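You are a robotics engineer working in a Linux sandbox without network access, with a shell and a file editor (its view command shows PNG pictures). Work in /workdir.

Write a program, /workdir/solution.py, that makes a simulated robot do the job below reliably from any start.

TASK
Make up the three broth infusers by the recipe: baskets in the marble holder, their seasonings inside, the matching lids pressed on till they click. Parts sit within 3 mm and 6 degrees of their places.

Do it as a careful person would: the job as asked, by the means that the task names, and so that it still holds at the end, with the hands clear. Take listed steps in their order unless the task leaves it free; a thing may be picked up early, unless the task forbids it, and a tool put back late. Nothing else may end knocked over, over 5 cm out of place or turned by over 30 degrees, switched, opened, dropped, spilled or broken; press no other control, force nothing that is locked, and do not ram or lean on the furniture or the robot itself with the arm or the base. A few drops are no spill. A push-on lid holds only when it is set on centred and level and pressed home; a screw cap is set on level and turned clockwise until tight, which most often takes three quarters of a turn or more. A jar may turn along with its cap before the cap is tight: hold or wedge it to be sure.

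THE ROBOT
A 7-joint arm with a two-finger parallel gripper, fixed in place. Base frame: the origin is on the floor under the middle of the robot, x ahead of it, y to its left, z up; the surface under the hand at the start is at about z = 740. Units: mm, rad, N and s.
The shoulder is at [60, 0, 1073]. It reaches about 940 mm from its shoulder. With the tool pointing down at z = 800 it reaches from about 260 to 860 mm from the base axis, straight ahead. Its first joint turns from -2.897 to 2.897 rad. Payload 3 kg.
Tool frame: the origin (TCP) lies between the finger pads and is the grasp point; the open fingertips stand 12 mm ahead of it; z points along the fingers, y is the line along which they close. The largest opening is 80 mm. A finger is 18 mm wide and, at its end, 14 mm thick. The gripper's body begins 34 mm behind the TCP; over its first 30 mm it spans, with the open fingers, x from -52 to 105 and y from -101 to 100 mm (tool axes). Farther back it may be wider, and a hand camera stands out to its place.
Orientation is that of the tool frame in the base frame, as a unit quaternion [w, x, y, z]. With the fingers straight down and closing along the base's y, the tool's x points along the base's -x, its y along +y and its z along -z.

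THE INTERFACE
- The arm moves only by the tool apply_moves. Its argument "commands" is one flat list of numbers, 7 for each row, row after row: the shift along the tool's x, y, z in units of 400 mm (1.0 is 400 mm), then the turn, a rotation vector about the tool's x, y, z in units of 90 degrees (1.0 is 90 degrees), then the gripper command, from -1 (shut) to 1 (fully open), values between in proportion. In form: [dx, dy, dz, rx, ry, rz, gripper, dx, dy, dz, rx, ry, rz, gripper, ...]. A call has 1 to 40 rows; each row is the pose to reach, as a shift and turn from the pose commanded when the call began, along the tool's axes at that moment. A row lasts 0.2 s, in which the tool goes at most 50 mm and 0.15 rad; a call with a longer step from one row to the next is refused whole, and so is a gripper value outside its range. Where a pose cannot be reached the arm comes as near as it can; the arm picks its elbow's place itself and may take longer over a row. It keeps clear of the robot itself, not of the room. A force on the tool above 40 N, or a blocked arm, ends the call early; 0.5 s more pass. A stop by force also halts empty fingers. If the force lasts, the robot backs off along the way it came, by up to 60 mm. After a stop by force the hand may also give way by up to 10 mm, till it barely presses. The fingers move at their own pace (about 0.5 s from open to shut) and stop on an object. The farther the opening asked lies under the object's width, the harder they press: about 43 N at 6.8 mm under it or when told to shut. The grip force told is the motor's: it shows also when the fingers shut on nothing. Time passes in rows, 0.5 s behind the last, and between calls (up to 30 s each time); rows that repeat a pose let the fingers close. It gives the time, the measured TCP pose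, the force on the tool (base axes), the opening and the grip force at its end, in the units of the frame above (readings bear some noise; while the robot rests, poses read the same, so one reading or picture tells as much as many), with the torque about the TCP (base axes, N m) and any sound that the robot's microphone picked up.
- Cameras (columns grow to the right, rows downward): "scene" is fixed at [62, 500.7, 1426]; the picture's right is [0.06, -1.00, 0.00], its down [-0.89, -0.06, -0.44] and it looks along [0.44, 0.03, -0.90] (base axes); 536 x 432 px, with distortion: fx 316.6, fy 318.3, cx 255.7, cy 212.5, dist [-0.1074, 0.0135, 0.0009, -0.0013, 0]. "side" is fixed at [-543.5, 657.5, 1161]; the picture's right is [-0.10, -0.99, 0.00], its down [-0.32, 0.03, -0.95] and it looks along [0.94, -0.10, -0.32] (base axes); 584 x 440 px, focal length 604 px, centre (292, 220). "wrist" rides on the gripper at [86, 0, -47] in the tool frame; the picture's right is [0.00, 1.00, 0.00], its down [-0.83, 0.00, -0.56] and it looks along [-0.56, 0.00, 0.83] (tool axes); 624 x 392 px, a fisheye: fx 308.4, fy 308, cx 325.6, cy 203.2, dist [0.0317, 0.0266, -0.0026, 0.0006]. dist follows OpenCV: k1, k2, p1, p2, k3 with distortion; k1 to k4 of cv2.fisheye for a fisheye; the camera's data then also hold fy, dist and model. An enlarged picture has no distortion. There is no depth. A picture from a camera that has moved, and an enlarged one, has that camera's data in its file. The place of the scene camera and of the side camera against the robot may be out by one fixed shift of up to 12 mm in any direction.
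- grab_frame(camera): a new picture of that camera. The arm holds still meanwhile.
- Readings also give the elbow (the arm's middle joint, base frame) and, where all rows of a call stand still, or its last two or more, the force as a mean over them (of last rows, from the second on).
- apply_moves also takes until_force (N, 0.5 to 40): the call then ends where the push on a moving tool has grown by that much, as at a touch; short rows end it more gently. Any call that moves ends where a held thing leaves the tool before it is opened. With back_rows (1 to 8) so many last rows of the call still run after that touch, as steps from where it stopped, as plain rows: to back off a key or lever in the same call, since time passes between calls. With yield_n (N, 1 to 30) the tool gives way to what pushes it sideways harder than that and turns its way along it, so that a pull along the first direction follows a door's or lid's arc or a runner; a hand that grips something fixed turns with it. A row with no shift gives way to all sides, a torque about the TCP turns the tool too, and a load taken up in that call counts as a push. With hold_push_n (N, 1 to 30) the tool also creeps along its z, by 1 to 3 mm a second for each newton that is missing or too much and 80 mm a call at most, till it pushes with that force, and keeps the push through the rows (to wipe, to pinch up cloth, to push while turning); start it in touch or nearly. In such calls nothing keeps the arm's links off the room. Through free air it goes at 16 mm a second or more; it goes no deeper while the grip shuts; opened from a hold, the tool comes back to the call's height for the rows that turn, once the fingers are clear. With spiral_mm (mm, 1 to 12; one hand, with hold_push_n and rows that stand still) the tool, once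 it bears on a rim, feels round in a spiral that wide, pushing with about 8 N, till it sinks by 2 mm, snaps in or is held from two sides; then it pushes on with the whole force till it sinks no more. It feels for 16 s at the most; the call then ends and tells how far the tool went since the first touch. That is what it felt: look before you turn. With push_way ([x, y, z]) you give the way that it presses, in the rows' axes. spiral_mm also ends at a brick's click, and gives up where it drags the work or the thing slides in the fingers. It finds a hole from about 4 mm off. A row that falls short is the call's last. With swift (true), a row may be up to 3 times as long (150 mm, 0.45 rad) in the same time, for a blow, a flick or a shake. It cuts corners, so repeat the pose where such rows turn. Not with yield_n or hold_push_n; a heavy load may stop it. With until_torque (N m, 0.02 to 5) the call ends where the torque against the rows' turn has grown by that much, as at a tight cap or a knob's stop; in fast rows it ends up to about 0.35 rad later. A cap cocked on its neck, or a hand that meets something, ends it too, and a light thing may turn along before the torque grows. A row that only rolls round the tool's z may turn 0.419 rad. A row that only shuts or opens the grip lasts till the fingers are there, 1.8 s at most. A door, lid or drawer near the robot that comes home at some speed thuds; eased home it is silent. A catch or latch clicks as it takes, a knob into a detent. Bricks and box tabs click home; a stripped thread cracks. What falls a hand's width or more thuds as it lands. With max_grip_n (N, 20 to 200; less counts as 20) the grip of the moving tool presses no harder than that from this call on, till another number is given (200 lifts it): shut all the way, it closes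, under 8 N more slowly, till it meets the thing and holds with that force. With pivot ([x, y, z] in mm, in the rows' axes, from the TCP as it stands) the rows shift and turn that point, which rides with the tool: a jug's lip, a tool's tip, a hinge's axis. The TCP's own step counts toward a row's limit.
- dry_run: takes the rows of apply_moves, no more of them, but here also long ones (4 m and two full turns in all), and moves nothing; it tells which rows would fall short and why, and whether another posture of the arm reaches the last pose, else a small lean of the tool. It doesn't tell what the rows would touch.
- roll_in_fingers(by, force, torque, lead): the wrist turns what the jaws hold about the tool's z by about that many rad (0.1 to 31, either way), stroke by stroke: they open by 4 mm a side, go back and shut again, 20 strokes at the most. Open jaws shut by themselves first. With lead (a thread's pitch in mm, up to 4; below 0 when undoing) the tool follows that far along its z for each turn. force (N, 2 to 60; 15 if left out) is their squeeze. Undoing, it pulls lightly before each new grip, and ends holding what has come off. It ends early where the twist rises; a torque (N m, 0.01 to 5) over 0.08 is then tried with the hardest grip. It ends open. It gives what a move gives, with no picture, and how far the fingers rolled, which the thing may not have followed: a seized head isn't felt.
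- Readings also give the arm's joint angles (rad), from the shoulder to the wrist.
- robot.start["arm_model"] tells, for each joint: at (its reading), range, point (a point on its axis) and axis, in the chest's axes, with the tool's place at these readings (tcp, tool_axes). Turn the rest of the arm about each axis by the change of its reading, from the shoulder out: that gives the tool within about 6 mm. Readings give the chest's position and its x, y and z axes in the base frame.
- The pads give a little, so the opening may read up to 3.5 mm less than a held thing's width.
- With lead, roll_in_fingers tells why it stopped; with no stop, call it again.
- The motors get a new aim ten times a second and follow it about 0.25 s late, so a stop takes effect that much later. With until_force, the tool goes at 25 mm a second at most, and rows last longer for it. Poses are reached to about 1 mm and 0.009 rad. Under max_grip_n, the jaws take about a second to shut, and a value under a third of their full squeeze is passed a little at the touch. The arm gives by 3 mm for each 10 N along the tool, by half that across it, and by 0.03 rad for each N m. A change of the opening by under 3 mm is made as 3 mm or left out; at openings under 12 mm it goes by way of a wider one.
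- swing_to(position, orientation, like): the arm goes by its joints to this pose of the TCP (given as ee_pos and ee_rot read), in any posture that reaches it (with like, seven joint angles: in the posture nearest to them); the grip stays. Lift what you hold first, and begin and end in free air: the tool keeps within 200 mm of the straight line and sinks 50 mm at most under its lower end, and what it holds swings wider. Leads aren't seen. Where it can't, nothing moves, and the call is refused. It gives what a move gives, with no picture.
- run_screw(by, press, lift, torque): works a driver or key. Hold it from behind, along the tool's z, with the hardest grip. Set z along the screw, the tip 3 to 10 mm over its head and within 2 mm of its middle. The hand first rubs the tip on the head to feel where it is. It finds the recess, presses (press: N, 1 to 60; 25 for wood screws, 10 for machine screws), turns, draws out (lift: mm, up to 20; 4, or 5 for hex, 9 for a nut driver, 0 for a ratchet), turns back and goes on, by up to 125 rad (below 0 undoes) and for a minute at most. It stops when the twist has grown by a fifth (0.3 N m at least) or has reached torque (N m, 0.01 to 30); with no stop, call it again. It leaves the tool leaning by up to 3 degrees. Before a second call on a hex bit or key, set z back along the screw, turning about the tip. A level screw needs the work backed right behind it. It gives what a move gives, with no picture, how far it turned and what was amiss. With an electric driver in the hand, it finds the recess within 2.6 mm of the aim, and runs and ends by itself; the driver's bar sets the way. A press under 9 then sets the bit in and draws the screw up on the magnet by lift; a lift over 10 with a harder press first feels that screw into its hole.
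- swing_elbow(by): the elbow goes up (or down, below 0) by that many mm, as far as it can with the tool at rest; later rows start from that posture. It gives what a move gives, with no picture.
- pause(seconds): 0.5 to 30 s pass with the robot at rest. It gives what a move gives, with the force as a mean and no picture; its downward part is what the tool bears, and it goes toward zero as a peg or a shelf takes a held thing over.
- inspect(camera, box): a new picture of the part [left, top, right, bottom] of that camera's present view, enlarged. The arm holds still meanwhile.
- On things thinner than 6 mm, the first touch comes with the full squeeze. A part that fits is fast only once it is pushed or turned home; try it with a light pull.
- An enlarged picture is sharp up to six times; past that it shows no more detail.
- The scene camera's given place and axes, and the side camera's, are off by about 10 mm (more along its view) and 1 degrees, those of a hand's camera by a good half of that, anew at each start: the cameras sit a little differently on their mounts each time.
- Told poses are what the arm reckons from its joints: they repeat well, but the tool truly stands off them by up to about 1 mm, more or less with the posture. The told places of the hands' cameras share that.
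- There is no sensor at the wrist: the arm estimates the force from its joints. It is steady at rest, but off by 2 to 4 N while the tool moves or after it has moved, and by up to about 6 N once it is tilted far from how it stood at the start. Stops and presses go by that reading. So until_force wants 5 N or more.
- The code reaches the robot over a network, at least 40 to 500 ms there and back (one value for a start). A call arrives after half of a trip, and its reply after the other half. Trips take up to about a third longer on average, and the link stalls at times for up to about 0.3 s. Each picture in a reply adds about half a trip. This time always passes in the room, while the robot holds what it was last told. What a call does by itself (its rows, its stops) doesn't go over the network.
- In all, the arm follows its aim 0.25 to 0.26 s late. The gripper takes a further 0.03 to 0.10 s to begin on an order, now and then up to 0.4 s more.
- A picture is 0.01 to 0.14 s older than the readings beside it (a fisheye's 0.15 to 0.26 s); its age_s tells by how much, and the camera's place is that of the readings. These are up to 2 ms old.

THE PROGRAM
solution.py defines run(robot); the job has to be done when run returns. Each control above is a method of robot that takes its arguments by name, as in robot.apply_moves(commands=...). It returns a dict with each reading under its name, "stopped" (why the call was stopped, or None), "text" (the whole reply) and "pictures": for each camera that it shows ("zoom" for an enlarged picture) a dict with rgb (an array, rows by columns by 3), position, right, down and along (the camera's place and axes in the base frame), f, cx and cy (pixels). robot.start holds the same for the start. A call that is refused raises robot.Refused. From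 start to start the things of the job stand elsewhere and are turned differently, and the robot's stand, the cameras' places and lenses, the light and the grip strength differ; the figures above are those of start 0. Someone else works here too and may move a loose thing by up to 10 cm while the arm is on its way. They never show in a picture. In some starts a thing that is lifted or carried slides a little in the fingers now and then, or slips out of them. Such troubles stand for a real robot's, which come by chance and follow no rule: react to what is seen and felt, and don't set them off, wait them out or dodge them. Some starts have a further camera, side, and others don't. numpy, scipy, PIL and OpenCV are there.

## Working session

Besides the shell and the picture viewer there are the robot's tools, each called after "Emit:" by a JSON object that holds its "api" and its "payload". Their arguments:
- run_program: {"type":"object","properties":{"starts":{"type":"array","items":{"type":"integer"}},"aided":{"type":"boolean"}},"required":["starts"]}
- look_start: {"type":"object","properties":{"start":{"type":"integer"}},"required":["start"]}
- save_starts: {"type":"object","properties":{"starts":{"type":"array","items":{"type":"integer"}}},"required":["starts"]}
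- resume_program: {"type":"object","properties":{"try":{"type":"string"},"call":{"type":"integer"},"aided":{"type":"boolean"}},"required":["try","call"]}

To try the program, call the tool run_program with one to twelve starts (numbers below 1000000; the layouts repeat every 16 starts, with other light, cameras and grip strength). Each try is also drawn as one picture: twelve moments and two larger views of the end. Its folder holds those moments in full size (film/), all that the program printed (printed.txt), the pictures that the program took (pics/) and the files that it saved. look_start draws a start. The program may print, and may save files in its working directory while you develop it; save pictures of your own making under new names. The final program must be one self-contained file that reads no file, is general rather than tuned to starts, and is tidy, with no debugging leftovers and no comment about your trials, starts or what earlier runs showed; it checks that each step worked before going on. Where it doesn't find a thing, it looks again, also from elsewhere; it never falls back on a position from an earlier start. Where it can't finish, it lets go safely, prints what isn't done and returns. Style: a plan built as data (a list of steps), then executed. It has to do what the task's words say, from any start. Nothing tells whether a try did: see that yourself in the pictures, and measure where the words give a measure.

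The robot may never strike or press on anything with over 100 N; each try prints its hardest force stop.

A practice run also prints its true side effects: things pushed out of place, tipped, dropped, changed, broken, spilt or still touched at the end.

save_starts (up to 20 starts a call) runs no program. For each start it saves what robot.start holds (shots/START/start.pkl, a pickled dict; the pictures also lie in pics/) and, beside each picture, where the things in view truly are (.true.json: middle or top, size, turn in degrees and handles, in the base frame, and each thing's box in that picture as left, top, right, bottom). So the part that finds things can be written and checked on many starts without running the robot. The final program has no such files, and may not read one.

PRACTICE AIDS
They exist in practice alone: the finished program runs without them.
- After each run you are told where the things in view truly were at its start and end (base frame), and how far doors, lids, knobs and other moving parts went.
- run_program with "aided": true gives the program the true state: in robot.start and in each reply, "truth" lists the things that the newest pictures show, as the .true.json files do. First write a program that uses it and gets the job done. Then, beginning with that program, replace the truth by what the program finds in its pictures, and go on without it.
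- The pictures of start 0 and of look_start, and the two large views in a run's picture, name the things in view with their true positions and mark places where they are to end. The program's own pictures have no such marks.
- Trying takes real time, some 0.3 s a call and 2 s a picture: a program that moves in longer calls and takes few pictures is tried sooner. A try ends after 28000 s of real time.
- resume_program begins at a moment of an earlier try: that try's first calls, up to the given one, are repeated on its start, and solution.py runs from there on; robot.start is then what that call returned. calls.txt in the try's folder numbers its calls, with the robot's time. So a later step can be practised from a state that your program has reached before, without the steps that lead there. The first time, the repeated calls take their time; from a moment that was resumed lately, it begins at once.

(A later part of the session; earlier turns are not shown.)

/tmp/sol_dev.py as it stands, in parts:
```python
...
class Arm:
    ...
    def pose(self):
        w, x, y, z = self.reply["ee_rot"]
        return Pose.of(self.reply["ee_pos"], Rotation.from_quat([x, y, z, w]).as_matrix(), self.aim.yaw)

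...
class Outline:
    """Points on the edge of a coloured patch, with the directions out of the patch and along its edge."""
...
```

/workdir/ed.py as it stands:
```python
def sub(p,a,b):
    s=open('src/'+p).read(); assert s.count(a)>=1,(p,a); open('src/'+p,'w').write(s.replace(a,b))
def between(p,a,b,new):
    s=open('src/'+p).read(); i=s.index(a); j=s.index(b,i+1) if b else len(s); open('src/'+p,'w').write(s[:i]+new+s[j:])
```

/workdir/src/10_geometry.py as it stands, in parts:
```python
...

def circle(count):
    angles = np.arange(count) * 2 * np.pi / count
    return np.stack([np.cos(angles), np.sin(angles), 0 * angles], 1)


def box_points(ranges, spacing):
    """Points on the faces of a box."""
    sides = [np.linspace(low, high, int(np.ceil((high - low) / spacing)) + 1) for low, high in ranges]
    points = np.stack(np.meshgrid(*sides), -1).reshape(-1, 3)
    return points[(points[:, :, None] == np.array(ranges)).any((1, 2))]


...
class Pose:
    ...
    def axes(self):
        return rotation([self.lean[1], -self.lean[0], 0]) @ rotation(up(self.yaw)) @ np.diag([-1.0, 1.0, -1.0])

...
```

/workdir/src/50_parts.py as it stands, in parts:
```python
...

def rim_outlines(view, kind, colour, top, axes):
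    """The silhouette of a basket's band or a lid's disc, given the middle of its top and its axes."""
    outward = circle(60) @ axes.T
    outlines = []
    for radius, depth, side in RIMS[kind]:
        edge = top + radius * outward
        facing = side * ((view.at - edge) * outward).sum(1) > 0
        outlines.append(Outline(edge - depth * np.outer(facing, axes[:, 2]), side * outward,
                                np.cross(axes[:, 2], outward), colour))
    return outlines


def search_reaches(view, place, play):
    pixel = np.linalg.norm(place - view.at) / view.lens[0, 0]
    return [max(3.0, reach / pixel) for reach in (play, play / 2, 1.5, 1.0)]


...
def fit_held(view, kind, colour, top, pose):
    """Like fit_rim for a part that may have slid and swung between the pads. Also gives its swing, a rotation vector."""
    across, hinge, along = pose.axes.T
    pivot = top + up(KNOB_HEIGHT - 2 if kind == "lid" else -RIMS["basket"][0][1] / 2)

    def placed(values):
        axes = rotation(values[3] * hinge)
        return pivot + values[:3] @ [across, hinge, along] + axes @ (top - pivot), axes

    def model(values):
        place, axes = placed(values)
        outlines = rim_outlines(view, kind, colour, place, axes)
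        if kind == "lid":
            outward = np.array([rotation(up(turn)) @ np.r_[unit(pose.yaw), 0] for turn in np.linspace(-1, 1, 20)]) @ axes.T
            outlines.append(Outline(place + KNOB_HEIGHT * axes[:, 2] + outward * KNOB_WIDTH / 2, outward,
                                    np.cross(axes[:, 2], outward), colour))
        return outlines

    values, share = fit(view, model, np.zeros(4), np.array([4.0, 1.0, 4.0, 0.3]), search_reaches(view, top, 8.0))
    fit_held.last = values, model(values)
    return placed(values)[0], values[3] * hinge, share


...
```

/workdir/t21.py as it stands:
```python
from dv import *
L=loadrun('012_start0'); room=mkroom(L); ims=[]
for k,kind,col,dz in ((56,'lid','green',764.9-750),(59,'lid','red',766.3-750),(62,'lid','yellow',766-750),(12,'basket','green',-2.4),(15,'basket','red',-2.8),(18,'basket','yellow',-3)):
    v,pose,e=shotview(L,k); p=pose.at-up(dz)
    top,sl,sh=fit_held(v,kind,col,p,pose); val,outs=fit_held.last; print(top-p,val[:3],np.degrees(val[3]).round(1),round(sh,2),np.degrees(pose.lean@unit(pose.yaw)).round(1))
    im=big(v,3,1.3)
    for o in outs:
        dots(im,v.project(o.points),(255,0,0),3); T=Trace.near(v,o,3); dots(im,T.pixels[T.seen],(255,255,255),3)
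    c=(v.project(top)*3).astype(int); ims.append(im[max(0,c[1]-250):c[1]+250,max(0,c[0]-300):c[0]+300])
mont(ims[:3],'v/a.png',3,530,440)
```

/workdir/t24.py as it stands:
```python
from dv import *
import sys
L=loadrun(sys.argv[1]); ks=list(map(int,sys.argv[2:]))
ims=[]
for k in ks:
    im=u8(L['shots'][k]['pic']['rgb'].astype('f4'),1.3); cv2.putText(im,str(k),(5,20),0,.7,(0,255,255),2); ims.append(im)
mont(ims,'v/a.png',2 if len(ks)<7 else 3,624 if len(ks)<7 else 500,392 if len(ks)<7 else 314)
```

View /workdir/v/a.png

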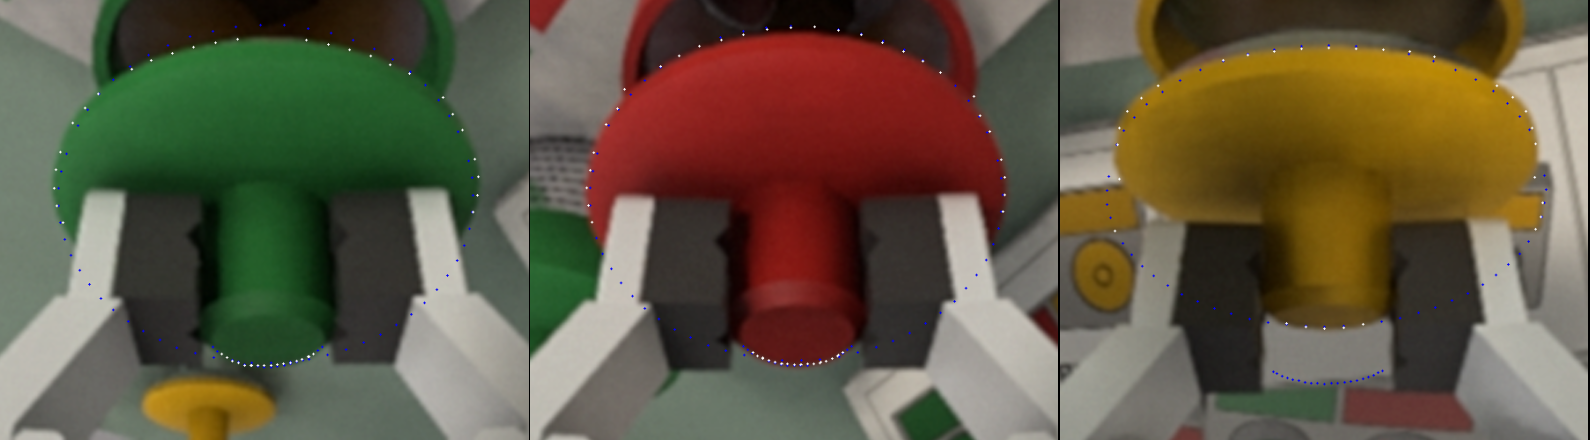

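```bash
cd /workdir && python - <<'E'
from ed import *
between('50_parts.py','        outlines = rim_outlines(view, kind, colour, place, axes)','    values, share = fit(view, model, np.zeros(4)','''        if kind == "basket":
            return rim_outlines(view, kind, colour, place, axes)
        near, far = arc(pose.yaw + np.pi, 1.8, 40) @ axes.T, arc(pose.yaw, 0.9, 14) @ axes.T
        return [wall_outline(view, colour, place, axes, near, *RIMS[kind][0]),
                wall_outline(view, colour, place + KNOB_HEIGHT * axes[:, 2], axes, far, KNOB_WIDTH / 2, 0.0, 1)]

''')
between('50_parts.py','def rim_outlines','def search_reaches','''def wall_outline(view, colour, top, axes, outward, radius, depth, side):
    """The silhouette of a round wall in the given directions from its axis."""
    edge = top + radius * outward
    facing = side * ((view.at - edge) * outward).sum(1) > 0
    return Outline(edge - depth * np.outer(facing, axes[:, 2]), side * outward, np.cross(axes[:, 2], outward), colour)


def rim_outlines(view, kind, colour, top, axes):
    """The silhouette of a basket's band or a lid's disc, given the middle of its top and its axes."""
    return [wall_outline(view, colour, top, axes, circle(60) @ axes.T, *wall) for wall in RIMS[kind]]


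''')
sub('50_parts.py','search_reaches(view, top, 8.0))','search_reaches(view, top, 10.0))')
sub('50_parts.py','for reach in (play, play / 2, 1.5, 1.0)','for reach in (play, play / 2, play / 4, 1.0)')
between('10_geometry.py','def circle','def box_points','''def arc(middle, half, count):
    angles = middle + half * np.linspace(-1, 1, count)
    return np.stack([np.cos(angles), np.sin(angles), 0 * angles], 1)


def circle(count):
    return arc(np.pi, np.pi, count + 1)[:-1]


''')
E
python t21.py; awk '/== press the lid of the yellow/,/Could/' runs/012_start0/log.txt | cut -c1-150
```

```text
[ 2.19 -0.55 -1.11] [-2.3  -0.26  1.1 ] 0.2 0.98 -0.2
[ 1.57 -0.42 -0.83] [-0.66 -0.21  0.8 ] -3.3 0.98 -5.9
[ 3.51  1.99 -7.21] [-1.97 -0.06  8.13] 0.6 0.85 16.8
[-1.15 -0.07 -1.22] [-1.15 -0.08  1.21] -0.0 0.86 -0.1
[ 0.57  1.   -1.1 ] [ 0.85 -0.31  1.29] -0.2 1.0 -11.4
[ 0.99  0.63 -0.59] [ 1.25 -0.35  0.59] 1.3 0.85 0.1
  == press the lid of the yellow infuser cpu 43
  266 t476 13 {} j33 [758.5 465.6 808.9] err [-0.9 -0.8 -2.4] y-0.06 l0.30 o33.0 g0 [ 1. -1. -1.] [ 0.6  1.2 -0.   0.9  0.   0.7  0.1]
  267 look 61
  268 t477 2 {} j33 [758.1 465.6 790.7] err [-0.9  0.2 -0.6] y-0.06 l0.30 o33.0 g0 [ 0. -2. -1.] [ 0.6  1.2 -0.   0.9  0.   0.7  0.1]
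  269 t479 7 {'until_force': 8.0} j33 [757.9 464.8 765.9] err [-1.1 -0.6 -0.4] y-0.06 l0.30 o33.0 g0 [ 1. -1.  3.] [ 0.6  1.3 -0.   0.8  0.   0.7  0.1
  270 t480 1 {'max_grip_n': 40.0} j0 [758.2 464.8 766. ] err [-0.8 -0.6 -0.3] y-0.06 l0.30 o16.8 g44 [ 1. -2.  4.] [ 0.6  1.3 -0.   0.8  0.   0.7  0.1
  271 t481 4 {} j0 [757.6 464.5 808.5] err [-1.4 -0.9 -2.8] y-0.06 l0.30 o16.8 g43 [ 1. -0. -0.] [ 0.6  1.2 -0.   0.9  0.   0.7  0.1]
  272 t487 24 {} j0 [368.  653.7 848.7] err [-1.  -1.5 -0.6] y-0.61 l0.30 o16.8 g43 [1. 0. 0.] [ 1.3  0.7 -0.2  1.7 -0.1  0.5  0.8]
  273 look 62
   held [-1.4 -1.  -0.1] [ 3.7 -6.3 -0. ] 0.46
Could not press the lid of the yellow infuser: the lid is not to be seen in the fingers.
```

View /workdir/v/a.png

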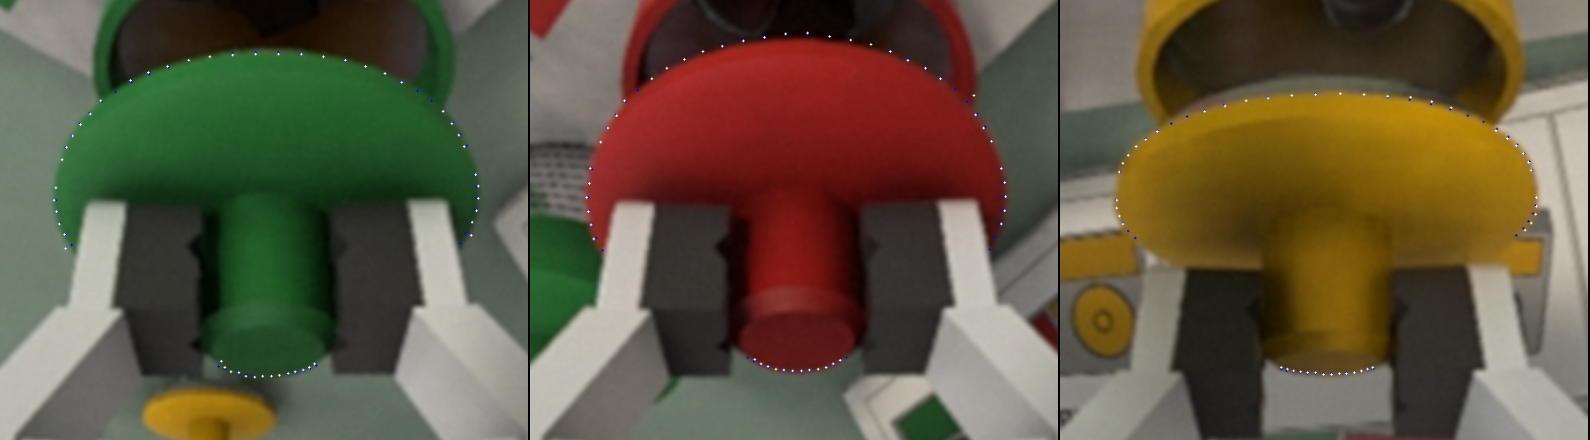

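```bash
cd /workdir && sed -i '/fit_held.last/d' src/50_parts.py; awk '/== add the spring/,/max_grip/' runs/012_start0/log.txt | cut -c1-100;  awk '/== add the garlic/,/max_grip/' runs/012_start0/log.txt | cut -c1-100; python t24.py 012_start0 28 30 42 44
```

```text
  == add the spring onion of the yellow infuser cpu 26
  107 t189 14 {} j33 [ 68.5 744.  812.7] err [-1.   0.1  1.5] y0.96 l0.00 o33.0 g0 [ 2. -0. -0.] [ 1
  108 look 28
  109 t193 15 {} j80 [  25.8  724.5 1026.2] err [0.4 0.2 1.6] y1.94 l0.55 o79.8 g0 [ 1.  0. -0.] [ 1
  110 look 29
  111 t198 16 {} j33 [ 69.9 742.5 813.4] err [-0.5 -0.5  1.4] y0.90 l0.10 o33.3 g0 [ 1. -0.  2.] [ 1
  112 look 30
  113 t202 15 {} j80 [  25.2  726.4 1026.3] err [0.1 0.5 1.7] y1.89 l0.55 o79.5 g0 [ 2. -0. -2.] [ 1
  114 look 31
  115 t206 15 {} j33 [ 69.6 742.5 813.6] err [-0.8 -0.6  1.6] y0.90 l0.10 o33.3 g0 [ 2. -2.  2.] [ 1
  116 look 32
  117 t208 2 {} j33 [ 69.5 744.9 794.6] err [-0.7 -0.1  2.6] y0.90 l0.10 o33.3 g0 [ 1. -1.  0.] [ 1.
  118 t210 7 {'until_force': 8.0} j33 [ 69.6 744.4 768.6] err [-0.6 -0.6  1.6] y0.90 l0.10 o33.3 g0 
  119 t212 1 {'max_grip_n': 20.0} j0 [ 69.6 744.4 768.7] err [-0.6 -0.6  1.7] y0.90 l0.10 o14.1 g20 
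  == add the garlic of the red infuser cpu 33
  175 t310 13 {} j34 [248.8 747.7 811.9] err [-1.5 -0.3  0.7] y-0.80 l0.00 o35.4 g0 [-0. -2.  0.] [ 
  176 look 42
  177 t314 15 {} j80 [ 292.   724.  1025.2] err [-0.1  0.1  0.6] y-1.78 l0.55 o80.1 g0 [ 3. -1. -1.]
  178 look 43
  179 t319 17 {} j80 [ 301.4  735.8 1024.7] err [-0.7 -0.2  0.1] y0.06 l0.14 o80.1 g0 [-1. -0.  0.] 
  180 t323 20 {} j80 [ 312.1  748.3 1024.9] err [0.  0.3 0.3] y1.90 l0.55 o80.1 g0 [-0. -1. -1.] [ 1
  181 look 44
  182 t326 9 {} j80 [ 153.3  819.3 1025.4] err [-0.2  0.1  0.8] y2.21 l0.55 o80.1 g0 [0. 1. 0.] [ 1.
  183 look 45
  184 t330 8 {} j80 [ 153.4  628.8 1025.9] err [-0.1  0.1  1.3] y2.24 l0.55 o80.1 g0 [ 2.  2. -0.] [
  185 look 46
  186 t335 19 {} j34 [121.4 773.3 812.5] err [-0.5 -0.9  1.3] y0.60 l0.00 o33.0 g0 [1. 2. 1.] [ 1.6 
  187 look 47
  188 t337 2 {} j34 [121.8 773.5 793.1] err [-0.9 -0.9  1.9] y0.60 l0.00 o33.0 g0 [2. 0. 0.] [ 1.6  
  189 t339 7 {'until_force': 8.0} j34 [121.3 773.4 767.8] err [-1.4 -1.   1.6] y0.60 l0.00 o33.0 g0 
  190 t341 1 {'max_grip_n': 20.0} j0 [121.2 773.5 767.9] err [-1.5 -0.9  1.7] y0.60 l0.00 o13.8 g19 
```

View /workdir/v/a.png

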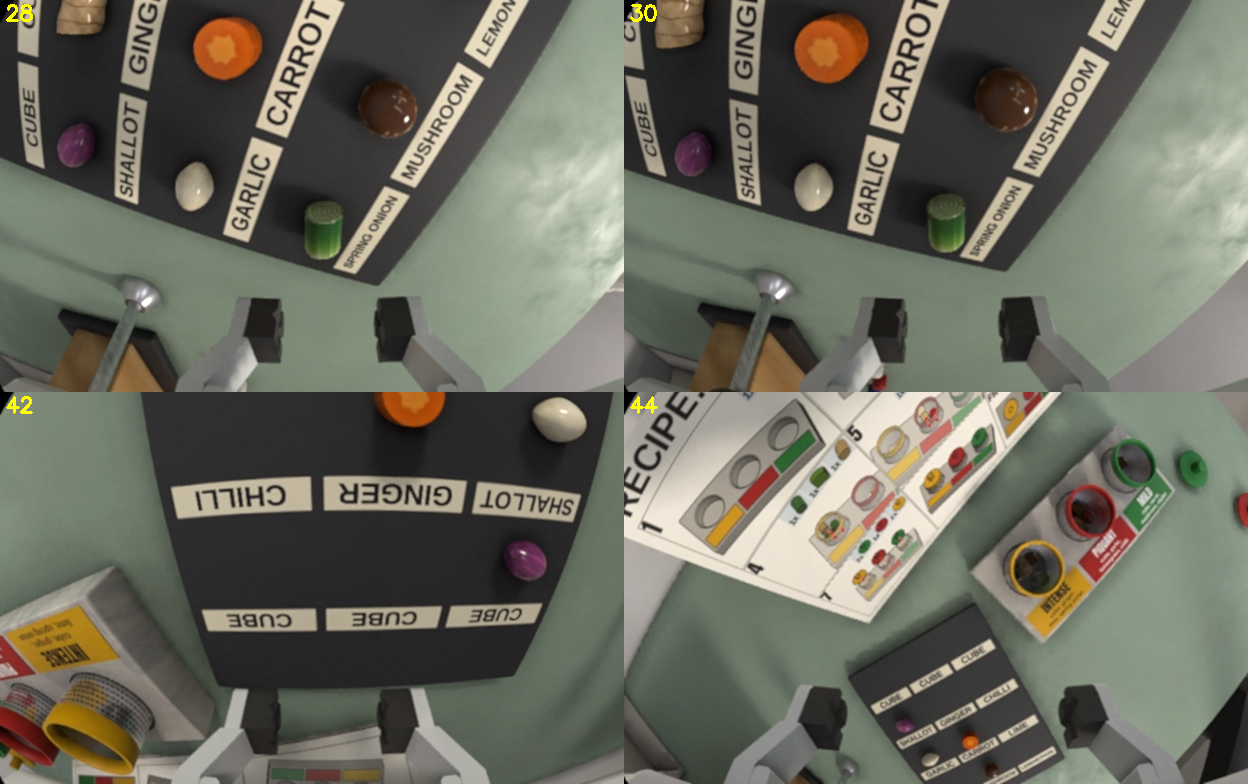

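```bash
cd /workdir && ls && wc -l src/*.py && cat src/00_head.py src/10_geometry.py src/20_arm.py
```

```text
__pycache__
ba.py
build.sh
cal6.pkl
dev.py
dev_survey.py
dv.py
ed.py
ik.py
lib0.py
meas1.py
meas2.py
mont.py
mz.py
orth0.py
pics
runs
shots
solution.py
src
start0
t1.py
t10.py
t11.py
t12.py
t13.py
t14.py
t2.py
t20.py
t21.py
t22.py
t23.py
t24.py
t25.py
t26.py
t27.py
t3.py
t4.py
t5.py
t6.py
t7.py
t8.py
t9.py
v
vis0.py
vl.py
x0.npy
   91 src/00_head.py
  149 src/10_geometry.py
   67 src/20_arm.py
   90 src/30_view.py
   63 src/40_fit.py
   55 src/45_holder.py
   59 src/50_parts.py
   66 src/55_room.py
   64 src/60_seasonings.py
  177 src/70_space.py
  342 src/80_cook.py
 1223 total
"""Makes up three broth infusers: baskets into the marble holder, seasonings in, lids on.

Everything is found with the hand camera. Lengths are in mm, angles in rad, forces in N.
"""
import itertools
from dataclasses import dataclass, field

import cv2
import numpy as np
from scipy.ndimage import gaussian_filter1d
from scipy.optimize import least_squares
from scipy.spatial.transform import Rotation


@dataclass(frozen=True)
class Step:
    action: str
    kind: str
    colour: str
    corner: tuple = (0, 0)

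    def __str__(self):
        return f"{self.action} the {self.kind} of the {self.colour} infuser"


# The recipe card's steps. A corner is where the card draws a seasoning in its basket: (right, back).
COLOURS = ("green", "red", "yellow")
FILLINGS = {"yellow": ("spring onion", "lime", "ginger"),
            "red": ("chilli", "lemongrass", "garlic"),
            "green": ("shallot", "mushroom", "carrot")}
PLAN = [*(Step("seat", "basket", colour) for colour in COLOURS),
        *(Step("add", "cube", colour, (1, 1)) for colour in COLOURS),
        *(Step("add", kind, colour, corner) for colour, kinds in FILLINGS.items()
          for kind, corner in zip(kinds, ((1, -1), (-1, -1), (-1, 1)))),
        *(Step("press", "lid", colour) for colour in COLOURS)]
ATTEMPTS = 5

# The arm and the hand. The hand's boxes are x, y and z ranges in the tool frame; a finger's y starts at its pad.
SHOULDER = np.array([60.0, 0.0, 1073.0])
UPPER_ARM, FOREARM, FOREARM_KINK = 326.6, 392.8, 0.212
WRIST_BACK, WRIST_ASIDE = 207.0, 88.0
STRETCH, ROLL, LEAST_BEND = (290.0, 717.5), (-1.85, 3.5), 0.3
OPEN = 80.0
PAD_MIDDLE, PAD_HALF = 3.0, 9.0
FINGER_BOXES = (((-9, 9), (0, 14), (-6, 12)), ((-10.5, 10.5), (6, 26), (-34, -6)))
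BODY_BOXES = (((-18.5, 18.5), (-102, 102), (-112, -34)), ((-52, -29), (-18, 18), (-87, -43)),
              ((74, 116), (-16, 16), (-85, -54)), ((84, 104), (-16, 16), (-54, -42)),
              ((-45, 45), (-90, 105), (-170, -112)), ((-60, 60), (-60, 60), (-260, -170)))
CAMERA_AT = np.array([85.8, 0.0, -47.6])
CAMERA_AXES = np.array([[0.0, -0.8277, -0.5612], [1.0, 0.0, 0.0], [0.0, -0.5612, 0.8277]])

# The kit. The holder's frame lies on its top, in the middle well.
TABLE = 740.0
BOARD_TOP, HOLDER_TOP, WELL_FLOOR = TABLE + 12, TABLE + 30, TABLE + 10
HOLDER_U, HOLDER_V = (-141.0, 141.0), (-73.0, 49.0)
WELL_U = {"yellow": -92.0, "red": 0.0, "green": 92.0}
LABEL_V, LABEL_HALF = -54.0, np.array([42.8, 17.25, 0.0])
CARD_LEAN, CARD_WIDTH, CARD_LENGTH = np.radians(30), 420.0, 305.0
CLUTTER_HEIGHT = 125.0
# Coloured rims: radius, depth and facing (out or in) of each wall; height of the rim's top over the foot.
RIMS = {"basket": ((29.3, 11.5, 1), (26.5, 7.2, -1)), "lid": ((29.5, 3.0, 1),)}
RIM_HEIGHT = {"basket": 55.0, "lid": 10.0}
KNOB_WIDTH, KNOB_HEIGHT = 16.0, 20.0
# Shape, size and shade (log of red/green, of blue/green and of lightness, all against the marble).
SEASONINGS = {
    "cube": ("block", (15, 15, 15), (0.33, -0.67, -0.9)),
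    "ginger": ("log", (21, 16, 15), (0.16, -0.27, -0.4)),
    "lime": ("block", (18, 18, 15), (-0.28, -1.12, -1.06)),
    "spring onion": ("log", (22, 16, 15), (-0.5, -0.6, -1.0)),
    "garlic": ("egg", (24, 17, 15), (0.02, -0.08, 0.0)),
    "lemongrass": ("log", (22, 16, 15), (0.02, -0.38, -0.15)),
    "chilli": ("egg", (22, 18, 17), (1.35, -0.18, -1.15)),
    "carrot": ("drum", (20, 20, 15), (0.7, -1.08, -0.75)),
    "mushroom": ("egg", (21, 21, 15), (0.33, -0.23, -1.29)),
    "shallot": ("egg", (24, 16, 16), (0.61, 0.52, -0.75)),
}
ROUND_ABOUT = {"block": ([0], [1], [2]), "log": ([0], [1, 2]), "drum": ([0, 1], [2]), "egg": ([0, 1, 2],)}
GROUNDS = {"board": (-0.03, 0.07, -1.25), "table": (-0.15, -0.08, -0.4), "shadow": (-0.14, -0.07, -1.0),
           "marble": (0.0, 0.0, -0.2), "print": (0.0, -0.03, -0.75)}
PALE = ("garlic", "marble", "print")

# Clearances that the planner tells apart, and the height over a grip from which the hand looks at it.
MARGINS, HOVER = (1.5, 6.0, 12.0, 20.0), 45.0
# Views of the holder: target in its frame, turn from its back, tilt and distance.
HOLDER_VIEWS = (((0, -35, 0), -1.3, 0.0, 300), ((40, 30, 10), 0.0, 0.1, 350), ((-90, 30, 10), 0.0, 0.1, 350),
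                ((0, -70, 0), 0.0, -0.3, 230), ((0, -35, 0), 1.3, 0.0, 300), ((20, -35, 0), 2.2, -0.3, 280),
                ((0, -10, 0), 3.0, -0.45, 280))
# Places to look down on, in the holder's frame.
LOOKOUTS = ((270, -130), (270, 60), (-290, -70), (0, -170), (200, -320), (430, -60), (-250, -290), (-460, -120))


# ---------------------------------------------------------------- geometry

def unit(angle):
    return np.array([np.cos(angle), np.sin(angle)])


def wrap(angle):
    return (angle + np.pi) % (2 * np.pi) - np.pi


def azimuth(point):
    return np.arctan2(point[1] - SHOULDER[1], point[0] - SHOULDER[0])


def apart(first, second):
    """The level distance between two places."""
    return np.linalg.norm((first - second)[..., :2], axis=-1)


def rotation(vector):
    return cv2.Rodrigues(np.asarray(vector, float))[0]


def up(height):
    return np.array([0.0, 0.0, height])


def arc(middle, half, count):
    angles = middle + half * np.linspace(-1, 1, count)
    return np.stack([np.cos(angles), np.sin(angles), 0 * angles], 1)


def circle(count):
    return arc(np.pi, np.pi, count + 1)[:-1]


def box_points(ranges, spacing):
    """Points on the faces of a box."""
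    sides = [np.linspace(low, high, int(np.ceil((high - low) / spacing)) + 1) for low, high in ranges]
    points = np.stack(np.meshgrid(*sides), -1).reshape(-1, 3)
    return points[(points[:, :, None] == np.array(ranges)).any((1, 2))]


@dataclass
class Frame:
    """An upright frame: u runs to the right, v to the back, as seen from the robot."""
    origin: np.ndarray
    angle: float = 0.0

    def world(self, local):
        return np.asarray(local, float) @ rotation(up(self.angle)).T + self.origin

    def local(self, world):
        return (np.asarray(world, float) - self.origin) @ rotation(up(self.angle))

    def grid(self, half, cell):
        """The middles of square cells on the frame's level plane."""
        u, v = np.meshgrid(np.arange(-half[0], half[0] + 0.01, cell), np.arange(-half[1], half[1] + 0.01, cell))
        return self.world(np.stack([u, v, 0 * u], -1))


@dataclass
class Slab:
    """A rectangle on the level plane of a frame."""
    frame: Frame
    u: tuple
    v: tuple

    def covers(self, points, margin=0.0):
        u, v, _ = np.moveaxis(self.frame.local(points), -1, 0)
        return (self.u[0] - margin < u) & (u < self.u[1] + margin) & (self.v[0] - margin < v) & (v < self.v[1] + margin)


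@dataclass
class Pose:
    """A tool pose. yaw is the heading from the camera to the fingers and is not wrapped;
    lean is the level direction in which the fingers point, with the angle as its length."""
    at: np.ndarray
    yaw: float
    lean: np.ndarray = field(default_factory=lambda: np.zeros(2))

    @classmethod
    def of(cls, at, axes, near_yaw):
        level = axes[:2, 2]
        lean = level / max(np.linalg.norm(level), 1e-9) * np.arccos(np.clip(-axes[2, 2], -1, 1))
        upright = rotation([lean[1], -lean[0], 0]).T @ axes
        yaw = np.arctan2(-upright[1, 0], -upright[0, 0])
        return cls(np.array(at, float), near_yaw + wrap(yaw - near_yaw), lean)

    @classmethod
    def putting(cls, point, place, yaw, lean):
        """The pose that has a point of the tool frame at the place."""
        return cls(place - cls(np.zeros(3), yaw, lean).world(point), yaw, lean)

    @property
    def axes(self):
        return rotation([self.lean[1], -self.lean[0], 0]) @ rotation(up(self.yaw)) @ np.diag([-1.0, 1.0, -1.0])

    def world(self, local):
        return local @ self.axes.T + self.at

    def local(self, world):
        return (world - self.at) @ self.axes

    def shifted(self, by):
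        return Pose(self.at + by, self.yaw, self.lean)

    def raised_to(self, z):
        return self.shifted(up(z - self.at[2]))

    def towards(self, other, share):
        return Pose(self.at + share * (other.at - self.at), self.yaw + share * (other.yaw - self.yaw),
                    self.lean + share * (other.lean - self.lean))

    def turn_to(self, other):
        return abs(other.yaw - self.yaw) + np.linalg.norm(other.lean - self.lean)

    def line_to(self, other, step, turn=0.14):
        count = int(np.ceil(max(np.linalg.norm(other.at - self.at) / step, self.turn_to(other) / turn, 1)))
        return [self.towards(other, (k + 1) / count) for k in range(count)]

    def posture(self):
        """With the elbow up: the wrist's distance from the shoulder, its bend and the last joint's roll."""
        axes = self.axes
        finger = axes[:, 2]
        forearm = hub = self.at - WRIST_BACK * finger - SHOULDER
        for _ in range(4):
            aside = forearm - (forearm @ finger) * finger
            wrist = hub - WRIST_ASIDE * aside / np.linalg.norm(aside)
            stretch = np.linalg.norm(wrist)
            cosine = min(1.0, (stretch ** 2 + FOREARM ** 2 - UPPER_ARM ** 2) / (2 * stretch * FOREARM))
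            rise = np.arcsin(wrist[2] / stretch) - np.arccos(cosine) - FOREARM_KINK
            forearm = np.r_[np.cos(rise) * unit(np.arctan2(wrist[1], wrist[0])), np.sin(rise)]
        x, y, z = forearm @ axes
        upright_roll = self.yaw - azimuth(self.at)
        return stretch, np.arccos(z), upright_roll + wrap(np.arctan2(-y, -x) - upright_roll)

    def reachable(self):
        stretch, bend, roll = self.posture()
        return (STRETCH[0] < stretch < STRETCH[1] and bend > LEAST_BEND and ROLL[0] < roll < ROLL[1]
                and abs(roll - self.yaw + azimuth(self.at)) < 0.9)


def yaws(place, period, through=0.0):
    """The headings within the wrist's range at a place that differ from the given one by whole periods."""
    low, high = (np.array(ROLL) + azimuth(place) - through) / period
    return through + period * np.arange(np.ceil(low), high)


# ---------------------------------------------------------------- the arm

class Trouble(Exception):
    """A step did not go as planned."""


class Arm:
    """Moves the tool through absolute poses and keeps the last readings."""

    def __init__(self, robot):
        self.robot = robot
        self.reply = robot.start
        self.jaws = OPEN
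        self.aim = Pose(np.zeros(3), azimuth(robot.start["ee_pos"]))
        self.aim = self.pose

    @property
    def pose(self):
        w, x, y, z = self.reply["ee_rot"]
        return Pose.of(self.reply["ee_pos"], Rotation.from_quat([x, y, z, w]).as_matrix(), self.aim.yaw)

    @property
    def opening(self):
        return self.reply["opening"]

    def send(self, rows, **options):
        """One call. Returns whether it ran to its end."""
        axes, commands = self.aim.axes, []
        for row in rows:
            turn = Rotation.from_matrix(axes.T @ row.axes).as_rotvec()
            commands += [*((row.at - self.aim.at) @ axes / 400), *(turn / (np.pi / 2)), self.jaws / 40 - 1]
        self.reply = self.robot.apply_moves(commands=[float(value) for value in commands], **options)
        arrived = not self.reply["stopped"] and "out of reach" not in self.reply["text"]
        self.aim = rows[-1] if arrived else self.pose
        return arrived

    def move(self, *goals, jaws=None, step=45.0, settle=0, **options):
        """Goes through the goals in straight lines. Returns whether it arrived."""
        self.jaws = self.jaws if jaws is None else float(np.clip(jaws, 0, OPEN))
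        rows = [row for start, goal in zip((self.aim, *goals), goals) for row in start.line_to(goal, step)]
        rows += rows[-1:] * settle
        while rows:
            count = next((k for k, row in enumerate(rows[:40]) if self.aim.turn_to(row) > 2.5), 40)
            if not self.send(rows[:count], **options):
                return False
            rows = rows[count:]
        return True

    def raise_elbow(self):
        """The elbow drifts sideways over many moves, which costs reach."""
        if abs(self.reply["joint angles"][2]) > 0.5:
            self.reply = self.robot.swing_elbow(by=200.0)

    def go(self, *goals, **options):
        """A move that has to arrive."""
        if not self.move(*goals, **options):
            raise Trouble(self.reply["stopped"] or "the arm fell short")


def finger_points(opening, spacing=5.0):
    """Points on each box of each finger, in the tool frame."""
    return [(box_points(box, spacing) + [0, opening / 2, 0]) * [1, side, 1] for box in FINGER_BOXES for side in (1, -1)]


BODY_POINTS = np.vstack([box_points(box, 14.0 if box[2][1] > -100 else 30.0) for box in BODY_BOXES])
```

```bash
cd /workdir && cat src/80_cook.py
```

```text
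# ---------------------------------------------------------------- looking and handling

class Cook:
    """Looks round the table and carries out the steps."""

    def __init__(self, robot):
        self.robot, self.arm = robot, Arm(robot)
        self.mount, self.white, self.room = np.zeros(6), None, None
        self.wanted = [(step.kind, step.colour if step.kind in RIMS else "") for step in PLAN]
        self.held, self.taken, self.last_seen, self.contents = None, None, None, {}

    # ------------------------------------------------------------ looking

    def look(self):
        view = View(self.robot.grab_frame(camera="wrist")["pictures"]["wrist"], self.mount)
        if self.mount.any():
            for points in finger_points(self.arm.opening, 10.0):
                view.hide(self.arm.pose.world(points))
        return view

    def look_from(self, pose):
        self.arm.go(pose, settle=3)
        return self.look()

    def look_down(self, target, height, tilts=(-0.55,)):
        """A picture from as nearly straight over the target as the arm can get."""
        chart, outward, choices = self.room.chart(), unit(azimuth(target)), []
        for pull, tilt, yaw in itertools.product(range(0, 240, 30), tilts, yaws(target, np.pi / 6, self.arm.aim.yaw)):
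            pose = Pose.putting(CAMERA_AT, target + [*(-pull * outward), height], yaw, tilt * unit(yaw) + pull / height / 2 * outward)
            choices.append((pose, pull / 20 + chart.cramp(pose, OPEN) + 0.3 * pose.turn_to(self.arm.aim)))
        self.travel(cheapest(choices, "look"), OPEN, chart)
        return self.look()

    def find_holder(self):
        start = azimuth(self.arm.aim.at)
        for turn in (0.0, -0.6, -1.2, 0.6):
            heading = start + turn
            holder = spot_holder(self.look_from(Pose(np.r_[SHOULDER[:2] + 430 * unit(heading), 1080], heading)))
            if holder:
                return holder
        raise Trouble("the holder is not to be seen")

    def calibrate(self, holder):
        """Pictures the holder from all round, which fixes both its place and the camera's. Returns the pictures."""
        views, frames = [], []
        for target, turn, tilt, distance in HOLDER_VIEWS:
            yaw = holder.angle + np.pi / 2 + turn
            pose = Pose.putting(CAMERA_AT + distance * CAMERA_AXES[:, 2], holder.world(target), yaw, tilt * unit(yaw))
            view = self.look_from(pose) if pose.reachable() else None
            rough = view and spot_holder(view)
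            if rough:
                views.append(view)
                frames.append(fit_holder(view, rough, (8, 4)))
        if len(views) < 4:
            raise Trouble("the holder is not to be seen well enough")
        for _ in range(2):
            mount, holder = calibrate(views, frames)
            frames = [fit_holder(view, holder, (4, 3)) for view in views]
        self.mount, self.room = mount, Room(holder)
        marble = holder.world([[[u, v, 0] for u in (-132, -46, 46, 132) for v in range(-28, 40, 4)]])
        self.white = np.nanmedian(np.vstack([view.colours(marble) for view in views]), (0, 1))
        return views

    def survey(self):
        """Finds the holder, the card, the board and the loose things."""
        views = self.calibrate(self.find_holder())
        room = self.room
        room.card = find_card(views, room.holder.frame)
        if not room.card:
            raise Trouble("the recipe card is not to be seen")
        for lookout in self.lookouts():
            view = self.look_down(lookout, 340)
            board = None if room.board else find_board(view, self.white)
            room.board = room.board or board
            self.notice(view, lookout, 260)
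            if board:
                self.note_clutter(view)
            if room.board and len(room.loose) >= len(self.wanted):
                return
        if not room.board:
            raise Trouble("the board is not to be seen")

    def lookouts(self):
        return [self.room.holder.frame.world([u, v, TABLE - HOLDER_TOP]) for u, v in LOOKOUTS]

    def note_clutter(self, view):
        room = self.room
        sheet = on_card(*np.meshgrid(np.linspace(-CARD_WIDTH - 5, 5, 20), np.linspace(-5, CARD_LENGTH, 20)))
        view.hide(room.card.frame.world(sheet.reshape(-1, 3)))
        for slab in (room.holder, room.board):
            view.hide(slab.frame.world(box_points((slab.u, slab.v, (TABLE - slab.frame.origin[2], 0)), 20)))
        for thing in room.loose:
            view.hide(np.vstack([thing.foot, thing.foot + up(thing.height + 10)]))
        room.clutter = find_clutter(view, self.white, room.board.frame.origin, 330)

    def sightings(self, view, middle, reach):
        """The things still wanted that a picture shows round the middle, each with its misfit."""
        for kind, colour in {pair for pair in self.wanted if pair[0] in RIMS}:
            for guess in spot_rims(view, kind, colour, np.array([*middle[:2], TABLE + RIM_HEIGHT[kind]]), reach):
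                guess = self.room.rest(view, guess, RIM_HEIGHT[kind])
                top, share = (None, 0) if guess is None else fit_rim(view, kind, colour, guess, 5.0)
                if share > 0.7 and np.linalg.norm(top - view.level(top, guess[2])) < 0.07 * np.linalg.norm(top - view.at):
                    yield Thing(kind, colour, view.level(top, guess[2])), 1 - share
        for kind, guess in spot_seasonings(view, self.white, np.array([*middle[:2], BOARD_TOP + 8]), reach):
            guess = self.room.rest(view, guess, SEASONINGS[kind][1][2] / 2)
            if (kind, "") not in self.wanted or guess is None:
                continue
            if all(apart(view.level(guess, basket.at[2]), basket.at) > 28 for basket in self.room.baskets.values()):
                found = fit_seasoning(view, self.white, kind, guess)
                if found:
                    astray = not (self.room.board and self.room.board.covers(found[0]))
                    yield Thing(kind, "", *found[:2]), found[2] + 1.0 * astray

    def notice(self, view, middle, reach):
        """Brings the list of loose things up to date with a picture. Returns those seen in it."""
        seen = []
        for thing, _ in sorted(self.sightings(view, middle, reach), key=lambda pair: pair[1]):
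            alike = [other for other in seen if (other.kind, other.colour) == (thing.kind, thing.colour)]
            if len(alike) < self.wanted.count((thing.kind, thing.colour)) and not any(map(thing.overlaps, seen)):
                seen.append(thing)
        kept = list(seen)
        for thing in self.room.loose:
            alike = [other for other in kept if (other.kind, other.colour) == (thing.kind, thing.colour)]
            in_view = apart(thing.at, middle) < reach - 10 and not np.isnan(view.colours(thing.foot[None] + up(thing.height))).any()
            if not in_view and len(alike) < self.wanted.count((thing.kind, thing.colour)) and not any(map(thing.overlaps, seen)):
                kept.append(thing)
        self.room.loose = kept
        return seen

    def locate(self, kind, colour):
        """The known things of that kind; if there are none, looks for them, first where one was lost."""
        places = self.lookouts()
        if self.last_seen is not None:
            lost = np.array([*self.last_seen[:2], TABLE])
            places = [lost, *(lost + 110 * circle(3)), *sorted(places, key=lambda place: apart(place, lost))]
        for place in [None, *places]:
            if place is not None:
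                self.notice(self.look_down(place, 370), place, 260)
            known = [thing for thing in self.room.loose if (thing.kind, thing.colour) == (kind, colour)]
            if known:
                return known
        raise Trouble(f"the {kind} is not to be seen")

    # ------------------------------------------------------------ moving and gripping

    def travel(self, goal, jaws, chart, shunned=()):
        arm = self.arm
        load = self.held.grip.local(self.held.thing.foot) if self.held else np.zeros((0, 3))
        way = chart.route(arm.aim, goal, max(jaws, arm.opening), load, shunned)
        if not way:
            raise Trouble("no clear way")
        arm.raise_elbow()
        arm.go(*way, jaws=jaws, step=25.0 if self.held else 45.0, settle=3)

    def approach(self, kind, colour):
        """Hovers over a thing till a picture from there confirms its place. Returns it with the pose to grip it."""
        arm, room, seen = self.arm, self.room, []
        for _ in range(6):
            thing = min(self.locate(kind, colour),
                        key=lambda thing: (thing not in seen, apart(thing.at, room.holder.frame.origin)))
            self.last_seen, jaws, chart = thing.at, thing.width + 17, room.chart(without=thing)
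            grip = cheapest(((pose, cost + chart.cramp(pose, jaws) + 0.25 * pose.turn_to(arm.aim))
                             for pose, cost in grips(thing)), f"grip the {kind}")
            hover = grip.shifted(up(HOVER))
            if thing in seen and np.linalg.norm(hover.at - arm.aim.at) < 15 and hover.turn_to(arm.aim) < 0.4:
                return Held(thing, grip)
            self.travel(hover, jaws, room.chart())
            seen = self.notice(self.look(), thing.at, 90)
        raise Trouble(f"the {kind} can't be made out from close by")

    def fetch(self, kind, colour):
        arm, held = self.arm, self.approach(kind, colour)
        self.room.loose.remove(held.thing)
        arm.go(held.grip.shifted(up(HOVER)), held.grip.shifted(up(25)), step=20.0)
        arm.go(held.grip, step=5.0, settle=2, until_force=8.0)
        arm.go(held.grip, jaws=0.0, max_grip_n=20.0 if kind in SEASONINGS else 40.0)
        self.held = self.taken = held
        self.check_grip()
        arm.go(held.grip.shifted(up(HOVER)), step=12.0)

    def check_grip(self):
        if not self.held.thing.width - 8 < self.arm.opening < self.held.thing.width + 9:
            raise Trouble(f"the {self.held.thing.kind} is not in the fingers")

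    def carry(self, place, hover, heading=None):
        """Takes the held thing to that height over the place. Returns the tool's yaw for setting it down."""
        arm, held, chart = self.arm, self.held, self.room.chart()
        choices = []
        for yaw in yaws(place, np.pi / 12, held.grip.yaw):
            pose = held.pose_for(place, yaw)
            askew = 0.0 if heading is None else held.askew(yaw, heading)
            choices.append((yaw, chart.cramp(pose, held.thing.width + 14) + 0.25 * pose.turn_to(arm.aim) + askew))
        yaw = cheapest(choices, f"set the {held.thing.kind} down")
        shunned = [basket.at for colour, basket in self.room.baskets.items()
                   if colour not in self.room.lids and apart(basket.at, place) > 30]
        self.travel(held.pose_for(place + up(hover), yaw), 0.0, chart, shunned)
        self.check_grip()
        return yaw

    def measure_held(self):
        """Sees how the basket or lid now sits in the fingers."""
        thing, pose = self.held.thing, self.arm.pose
        expected = pose.world(self.held.grip.local(thing.at))
        top, slant, share = fit_held(self.look(), thing.kind, thing.colour, expected, pose)
        print("   held", (top - expected).round(1), np.degrees(slant).round(1), round(share, 2))
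        if share < 0.5:
            raise Trouble(f"the {thing.kind} is not to be seen in the fingers")
        upright = rotation(-slant) if np.linalg.norm(slant) > 0.05 else np.eye(3)
        self.held = Held(Thing(thing.kind, thing.colour, pose.at + upright @ (top - pose.at)),
                         Pose.of(pose.at, upright @ pose.axes, pose.yaw))

    def release(self):
        arm = self.arm
        arm.move(arm.aim, jaws=max(arm.opening, self.held.thing.width if self.held else 0) + 12, settle=1)
        self.held = None
        arm.go(arm.aim.shifted(up(HOVER)), step=15.0)

    def recover(self):
        """Puts back what is still held, and lifts the hand clear."""
        arm = self.arm
        if self.held and arm.opening > 6:
            try:
                arm.go(arm.aim.shifted(up(20)), step=10.0)
                place, yaw = self.taken.thing.at, self.taken.grip.yaw
                self.travel(self.held.pose_for(place + up(HOVER), yaw), 0.0, self.room.chart())
            except Trouble as trouble:
                print(f"The {self.held.thing.kind} goes down where it is: {trouble}.")
            foot = arm.aim.world(self.held.grip.local(self.held.thing.foot))[:, 2].min()
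            if arm.opening > 6:
                arm.move(arm.aim.shifted(up(TABLE - 2 - foot)), step=5.0, until_force=6.0)
        if self.held:
            self.last_seen = arm.aim.at
            self.release()
        arm.move(arm.aim.raised_to(max(arm.aim.at[2], TABLE + 100)), step=15.0)

    # ------------------------------------------------------------ the steps and their checks

    def seat(self, step):
        arm, well = self.arm, self.room.well(step.colour)
        self.fetch(step.kind, step.colour)
        depth = HOLDER_TOP - WELL_FLOOR
        yaw = self.carry(well, depth + 16)
        self.measure_held()
        seated = self.held.pose_for(well, yaw)
        arm.go(seated.shifted(up(depth + 5)), step=6.0, settle=2)
        arm.move(seated.shifted(up(-4)), step=4.0, until_force=10.0)
        print("   seat dz", (arm.pose.at - seated.at).round(1))
        if arm.pose.at[2] > seated.at[2] + 5:
            raise Trouble("the basket does not go into its well")
        self.release()

    def look_into(self, colour):
        """Looks down into a seated basket. Returns the area of each seasoning's shade in it; None if it is not there."""
        well = self.room.well(colour)
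        view = self.look_down(well, 150, (-0.55, -0.35))
        top, share = fit_rim(view, "basket", colour, well, 4.0)
        print("   basket", self.room.holder.frame.local(top).round(1), round(share, 2))
        if share < 0.7 or apart(top, well) > 3 or abs(top[2] - well[2]) > 7:
            return None
        self.room.baskets[colour] = Thing("basket", colour, view.level(top, well[2]))
        middle = np.array([*top[:2], WELL_FLOOR + 14])
        places, colours = view.plan(middle, 28, 0.5)
        names = classify(cv2.GaussianBlur(colours, (0, 0), 1.0), self.white)
        inside = apart(places, middle) < 27.5
        return {kind: cv2.morphologyEx((inside & (names == kind)).astype(np.uint8), cv2.MORPH_OPEN, disc(3)).sum() / 4
                for kind in SEASONINGS}

    def seated(self, step):
        self.contents[step.colour] = self.look_into(step.colour)
        return self.contents[step.colour] is not None

    def add(self, step):
        arm, holder = self.arm, self.room.holder.frame
        self.fetch(step.kind, "")
        corner = Frame(self.room.baskets[step.colour].at, holder.angle).world([*np.multiply(step.corner, 7.0), 0])
        place = corner + up(self.held.thing.height + 0.3)
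        yaw = self.carry(place, 18, holder.angle + np.pi / 2)
        arm.go(self.held.pose_for(place, yaw), step=5.0, settle=2, until_force=8.0)
        self.release()

    def added(self, step):
        before, now = self.contents[step.colour], self.look_into(step.colour)
        print("   inside", {k: v for k, v in (now or {}).items() if v})
        if now is None:
            return False
        self.contents[step.colour] = now
        return True

    def press(self, step):
        arm = self.arm
        home = self.room.baskets[step.colour].at + up(RIMS["lid"][0][1])
        self.fetch(step.kind, step.colour)
        yaw = self.carry(home, 25)
        self.measure_held()
        closed = self.held.pose_for(home, yaw)
        arm.go(closed.shifted(up(12)), step=6.0, settle=2)
        arm.move(closed.shifted(up(-3)), step=2.0, until_force=8.0)
        print("   lid dz", (arm.pose.at - closed.at).round(1))
        arm.move(closed.shifted(up(-12)), step=2.0, until_force=25.0)
        print("   lid dz", (arm.pose.at - closed.at).round(1))
        self.release()

    def pressed(self, step):
        basket = self.room.baskets[step.colour]
        home = basket.at + up(RIMS["lid"][0][1])
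        view = self.look_down(home, 150, (-0.55, -0.35))
        top, share = fit_rim(view, "lid", step.colour, home, 4.0)
        print("   lid", (top - home).round(1), round(share, 2))
        if share < 0.7 or apart(top, home) > 3 or not spot_rims(view, "lid", step.colour, home, 10):
            return False
        self.room.lids[step.colour] = Thing("lid", step.colour, home)
        return True

    def carry_out(self, step):
        """Tries a step till its check is passed. Returns whether it was."""
        do, check = {"seat": (self.seat, self.seated), "add": (self.add, self.added),
                     "press": (self.press, self.pressed)}[step.action]
        for _ in range(ATTEMPTS):
            self.taken = None
            try:
                do(step)
            except Trouble as trouble:
                print(f"Could not {step}: {trouble}.")
                self.recover()
            if self.taken and check(step):
                self.wanted.pop(0)
                return True
        return False


def run(robot):
    cook, steps = Cook(robot), list(PLAN)
    try:
        cook.survey()
        while steps and cook.carry_out(steps[0]):
            steps.pop(0)
    except (Trouble, robot.Refused) as trouble:
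        print(f"Stopped: {trouble}.")
        if cook.held:
            cook.recover()
    for step in steps:
        print(f"Not done: {step}.")
```

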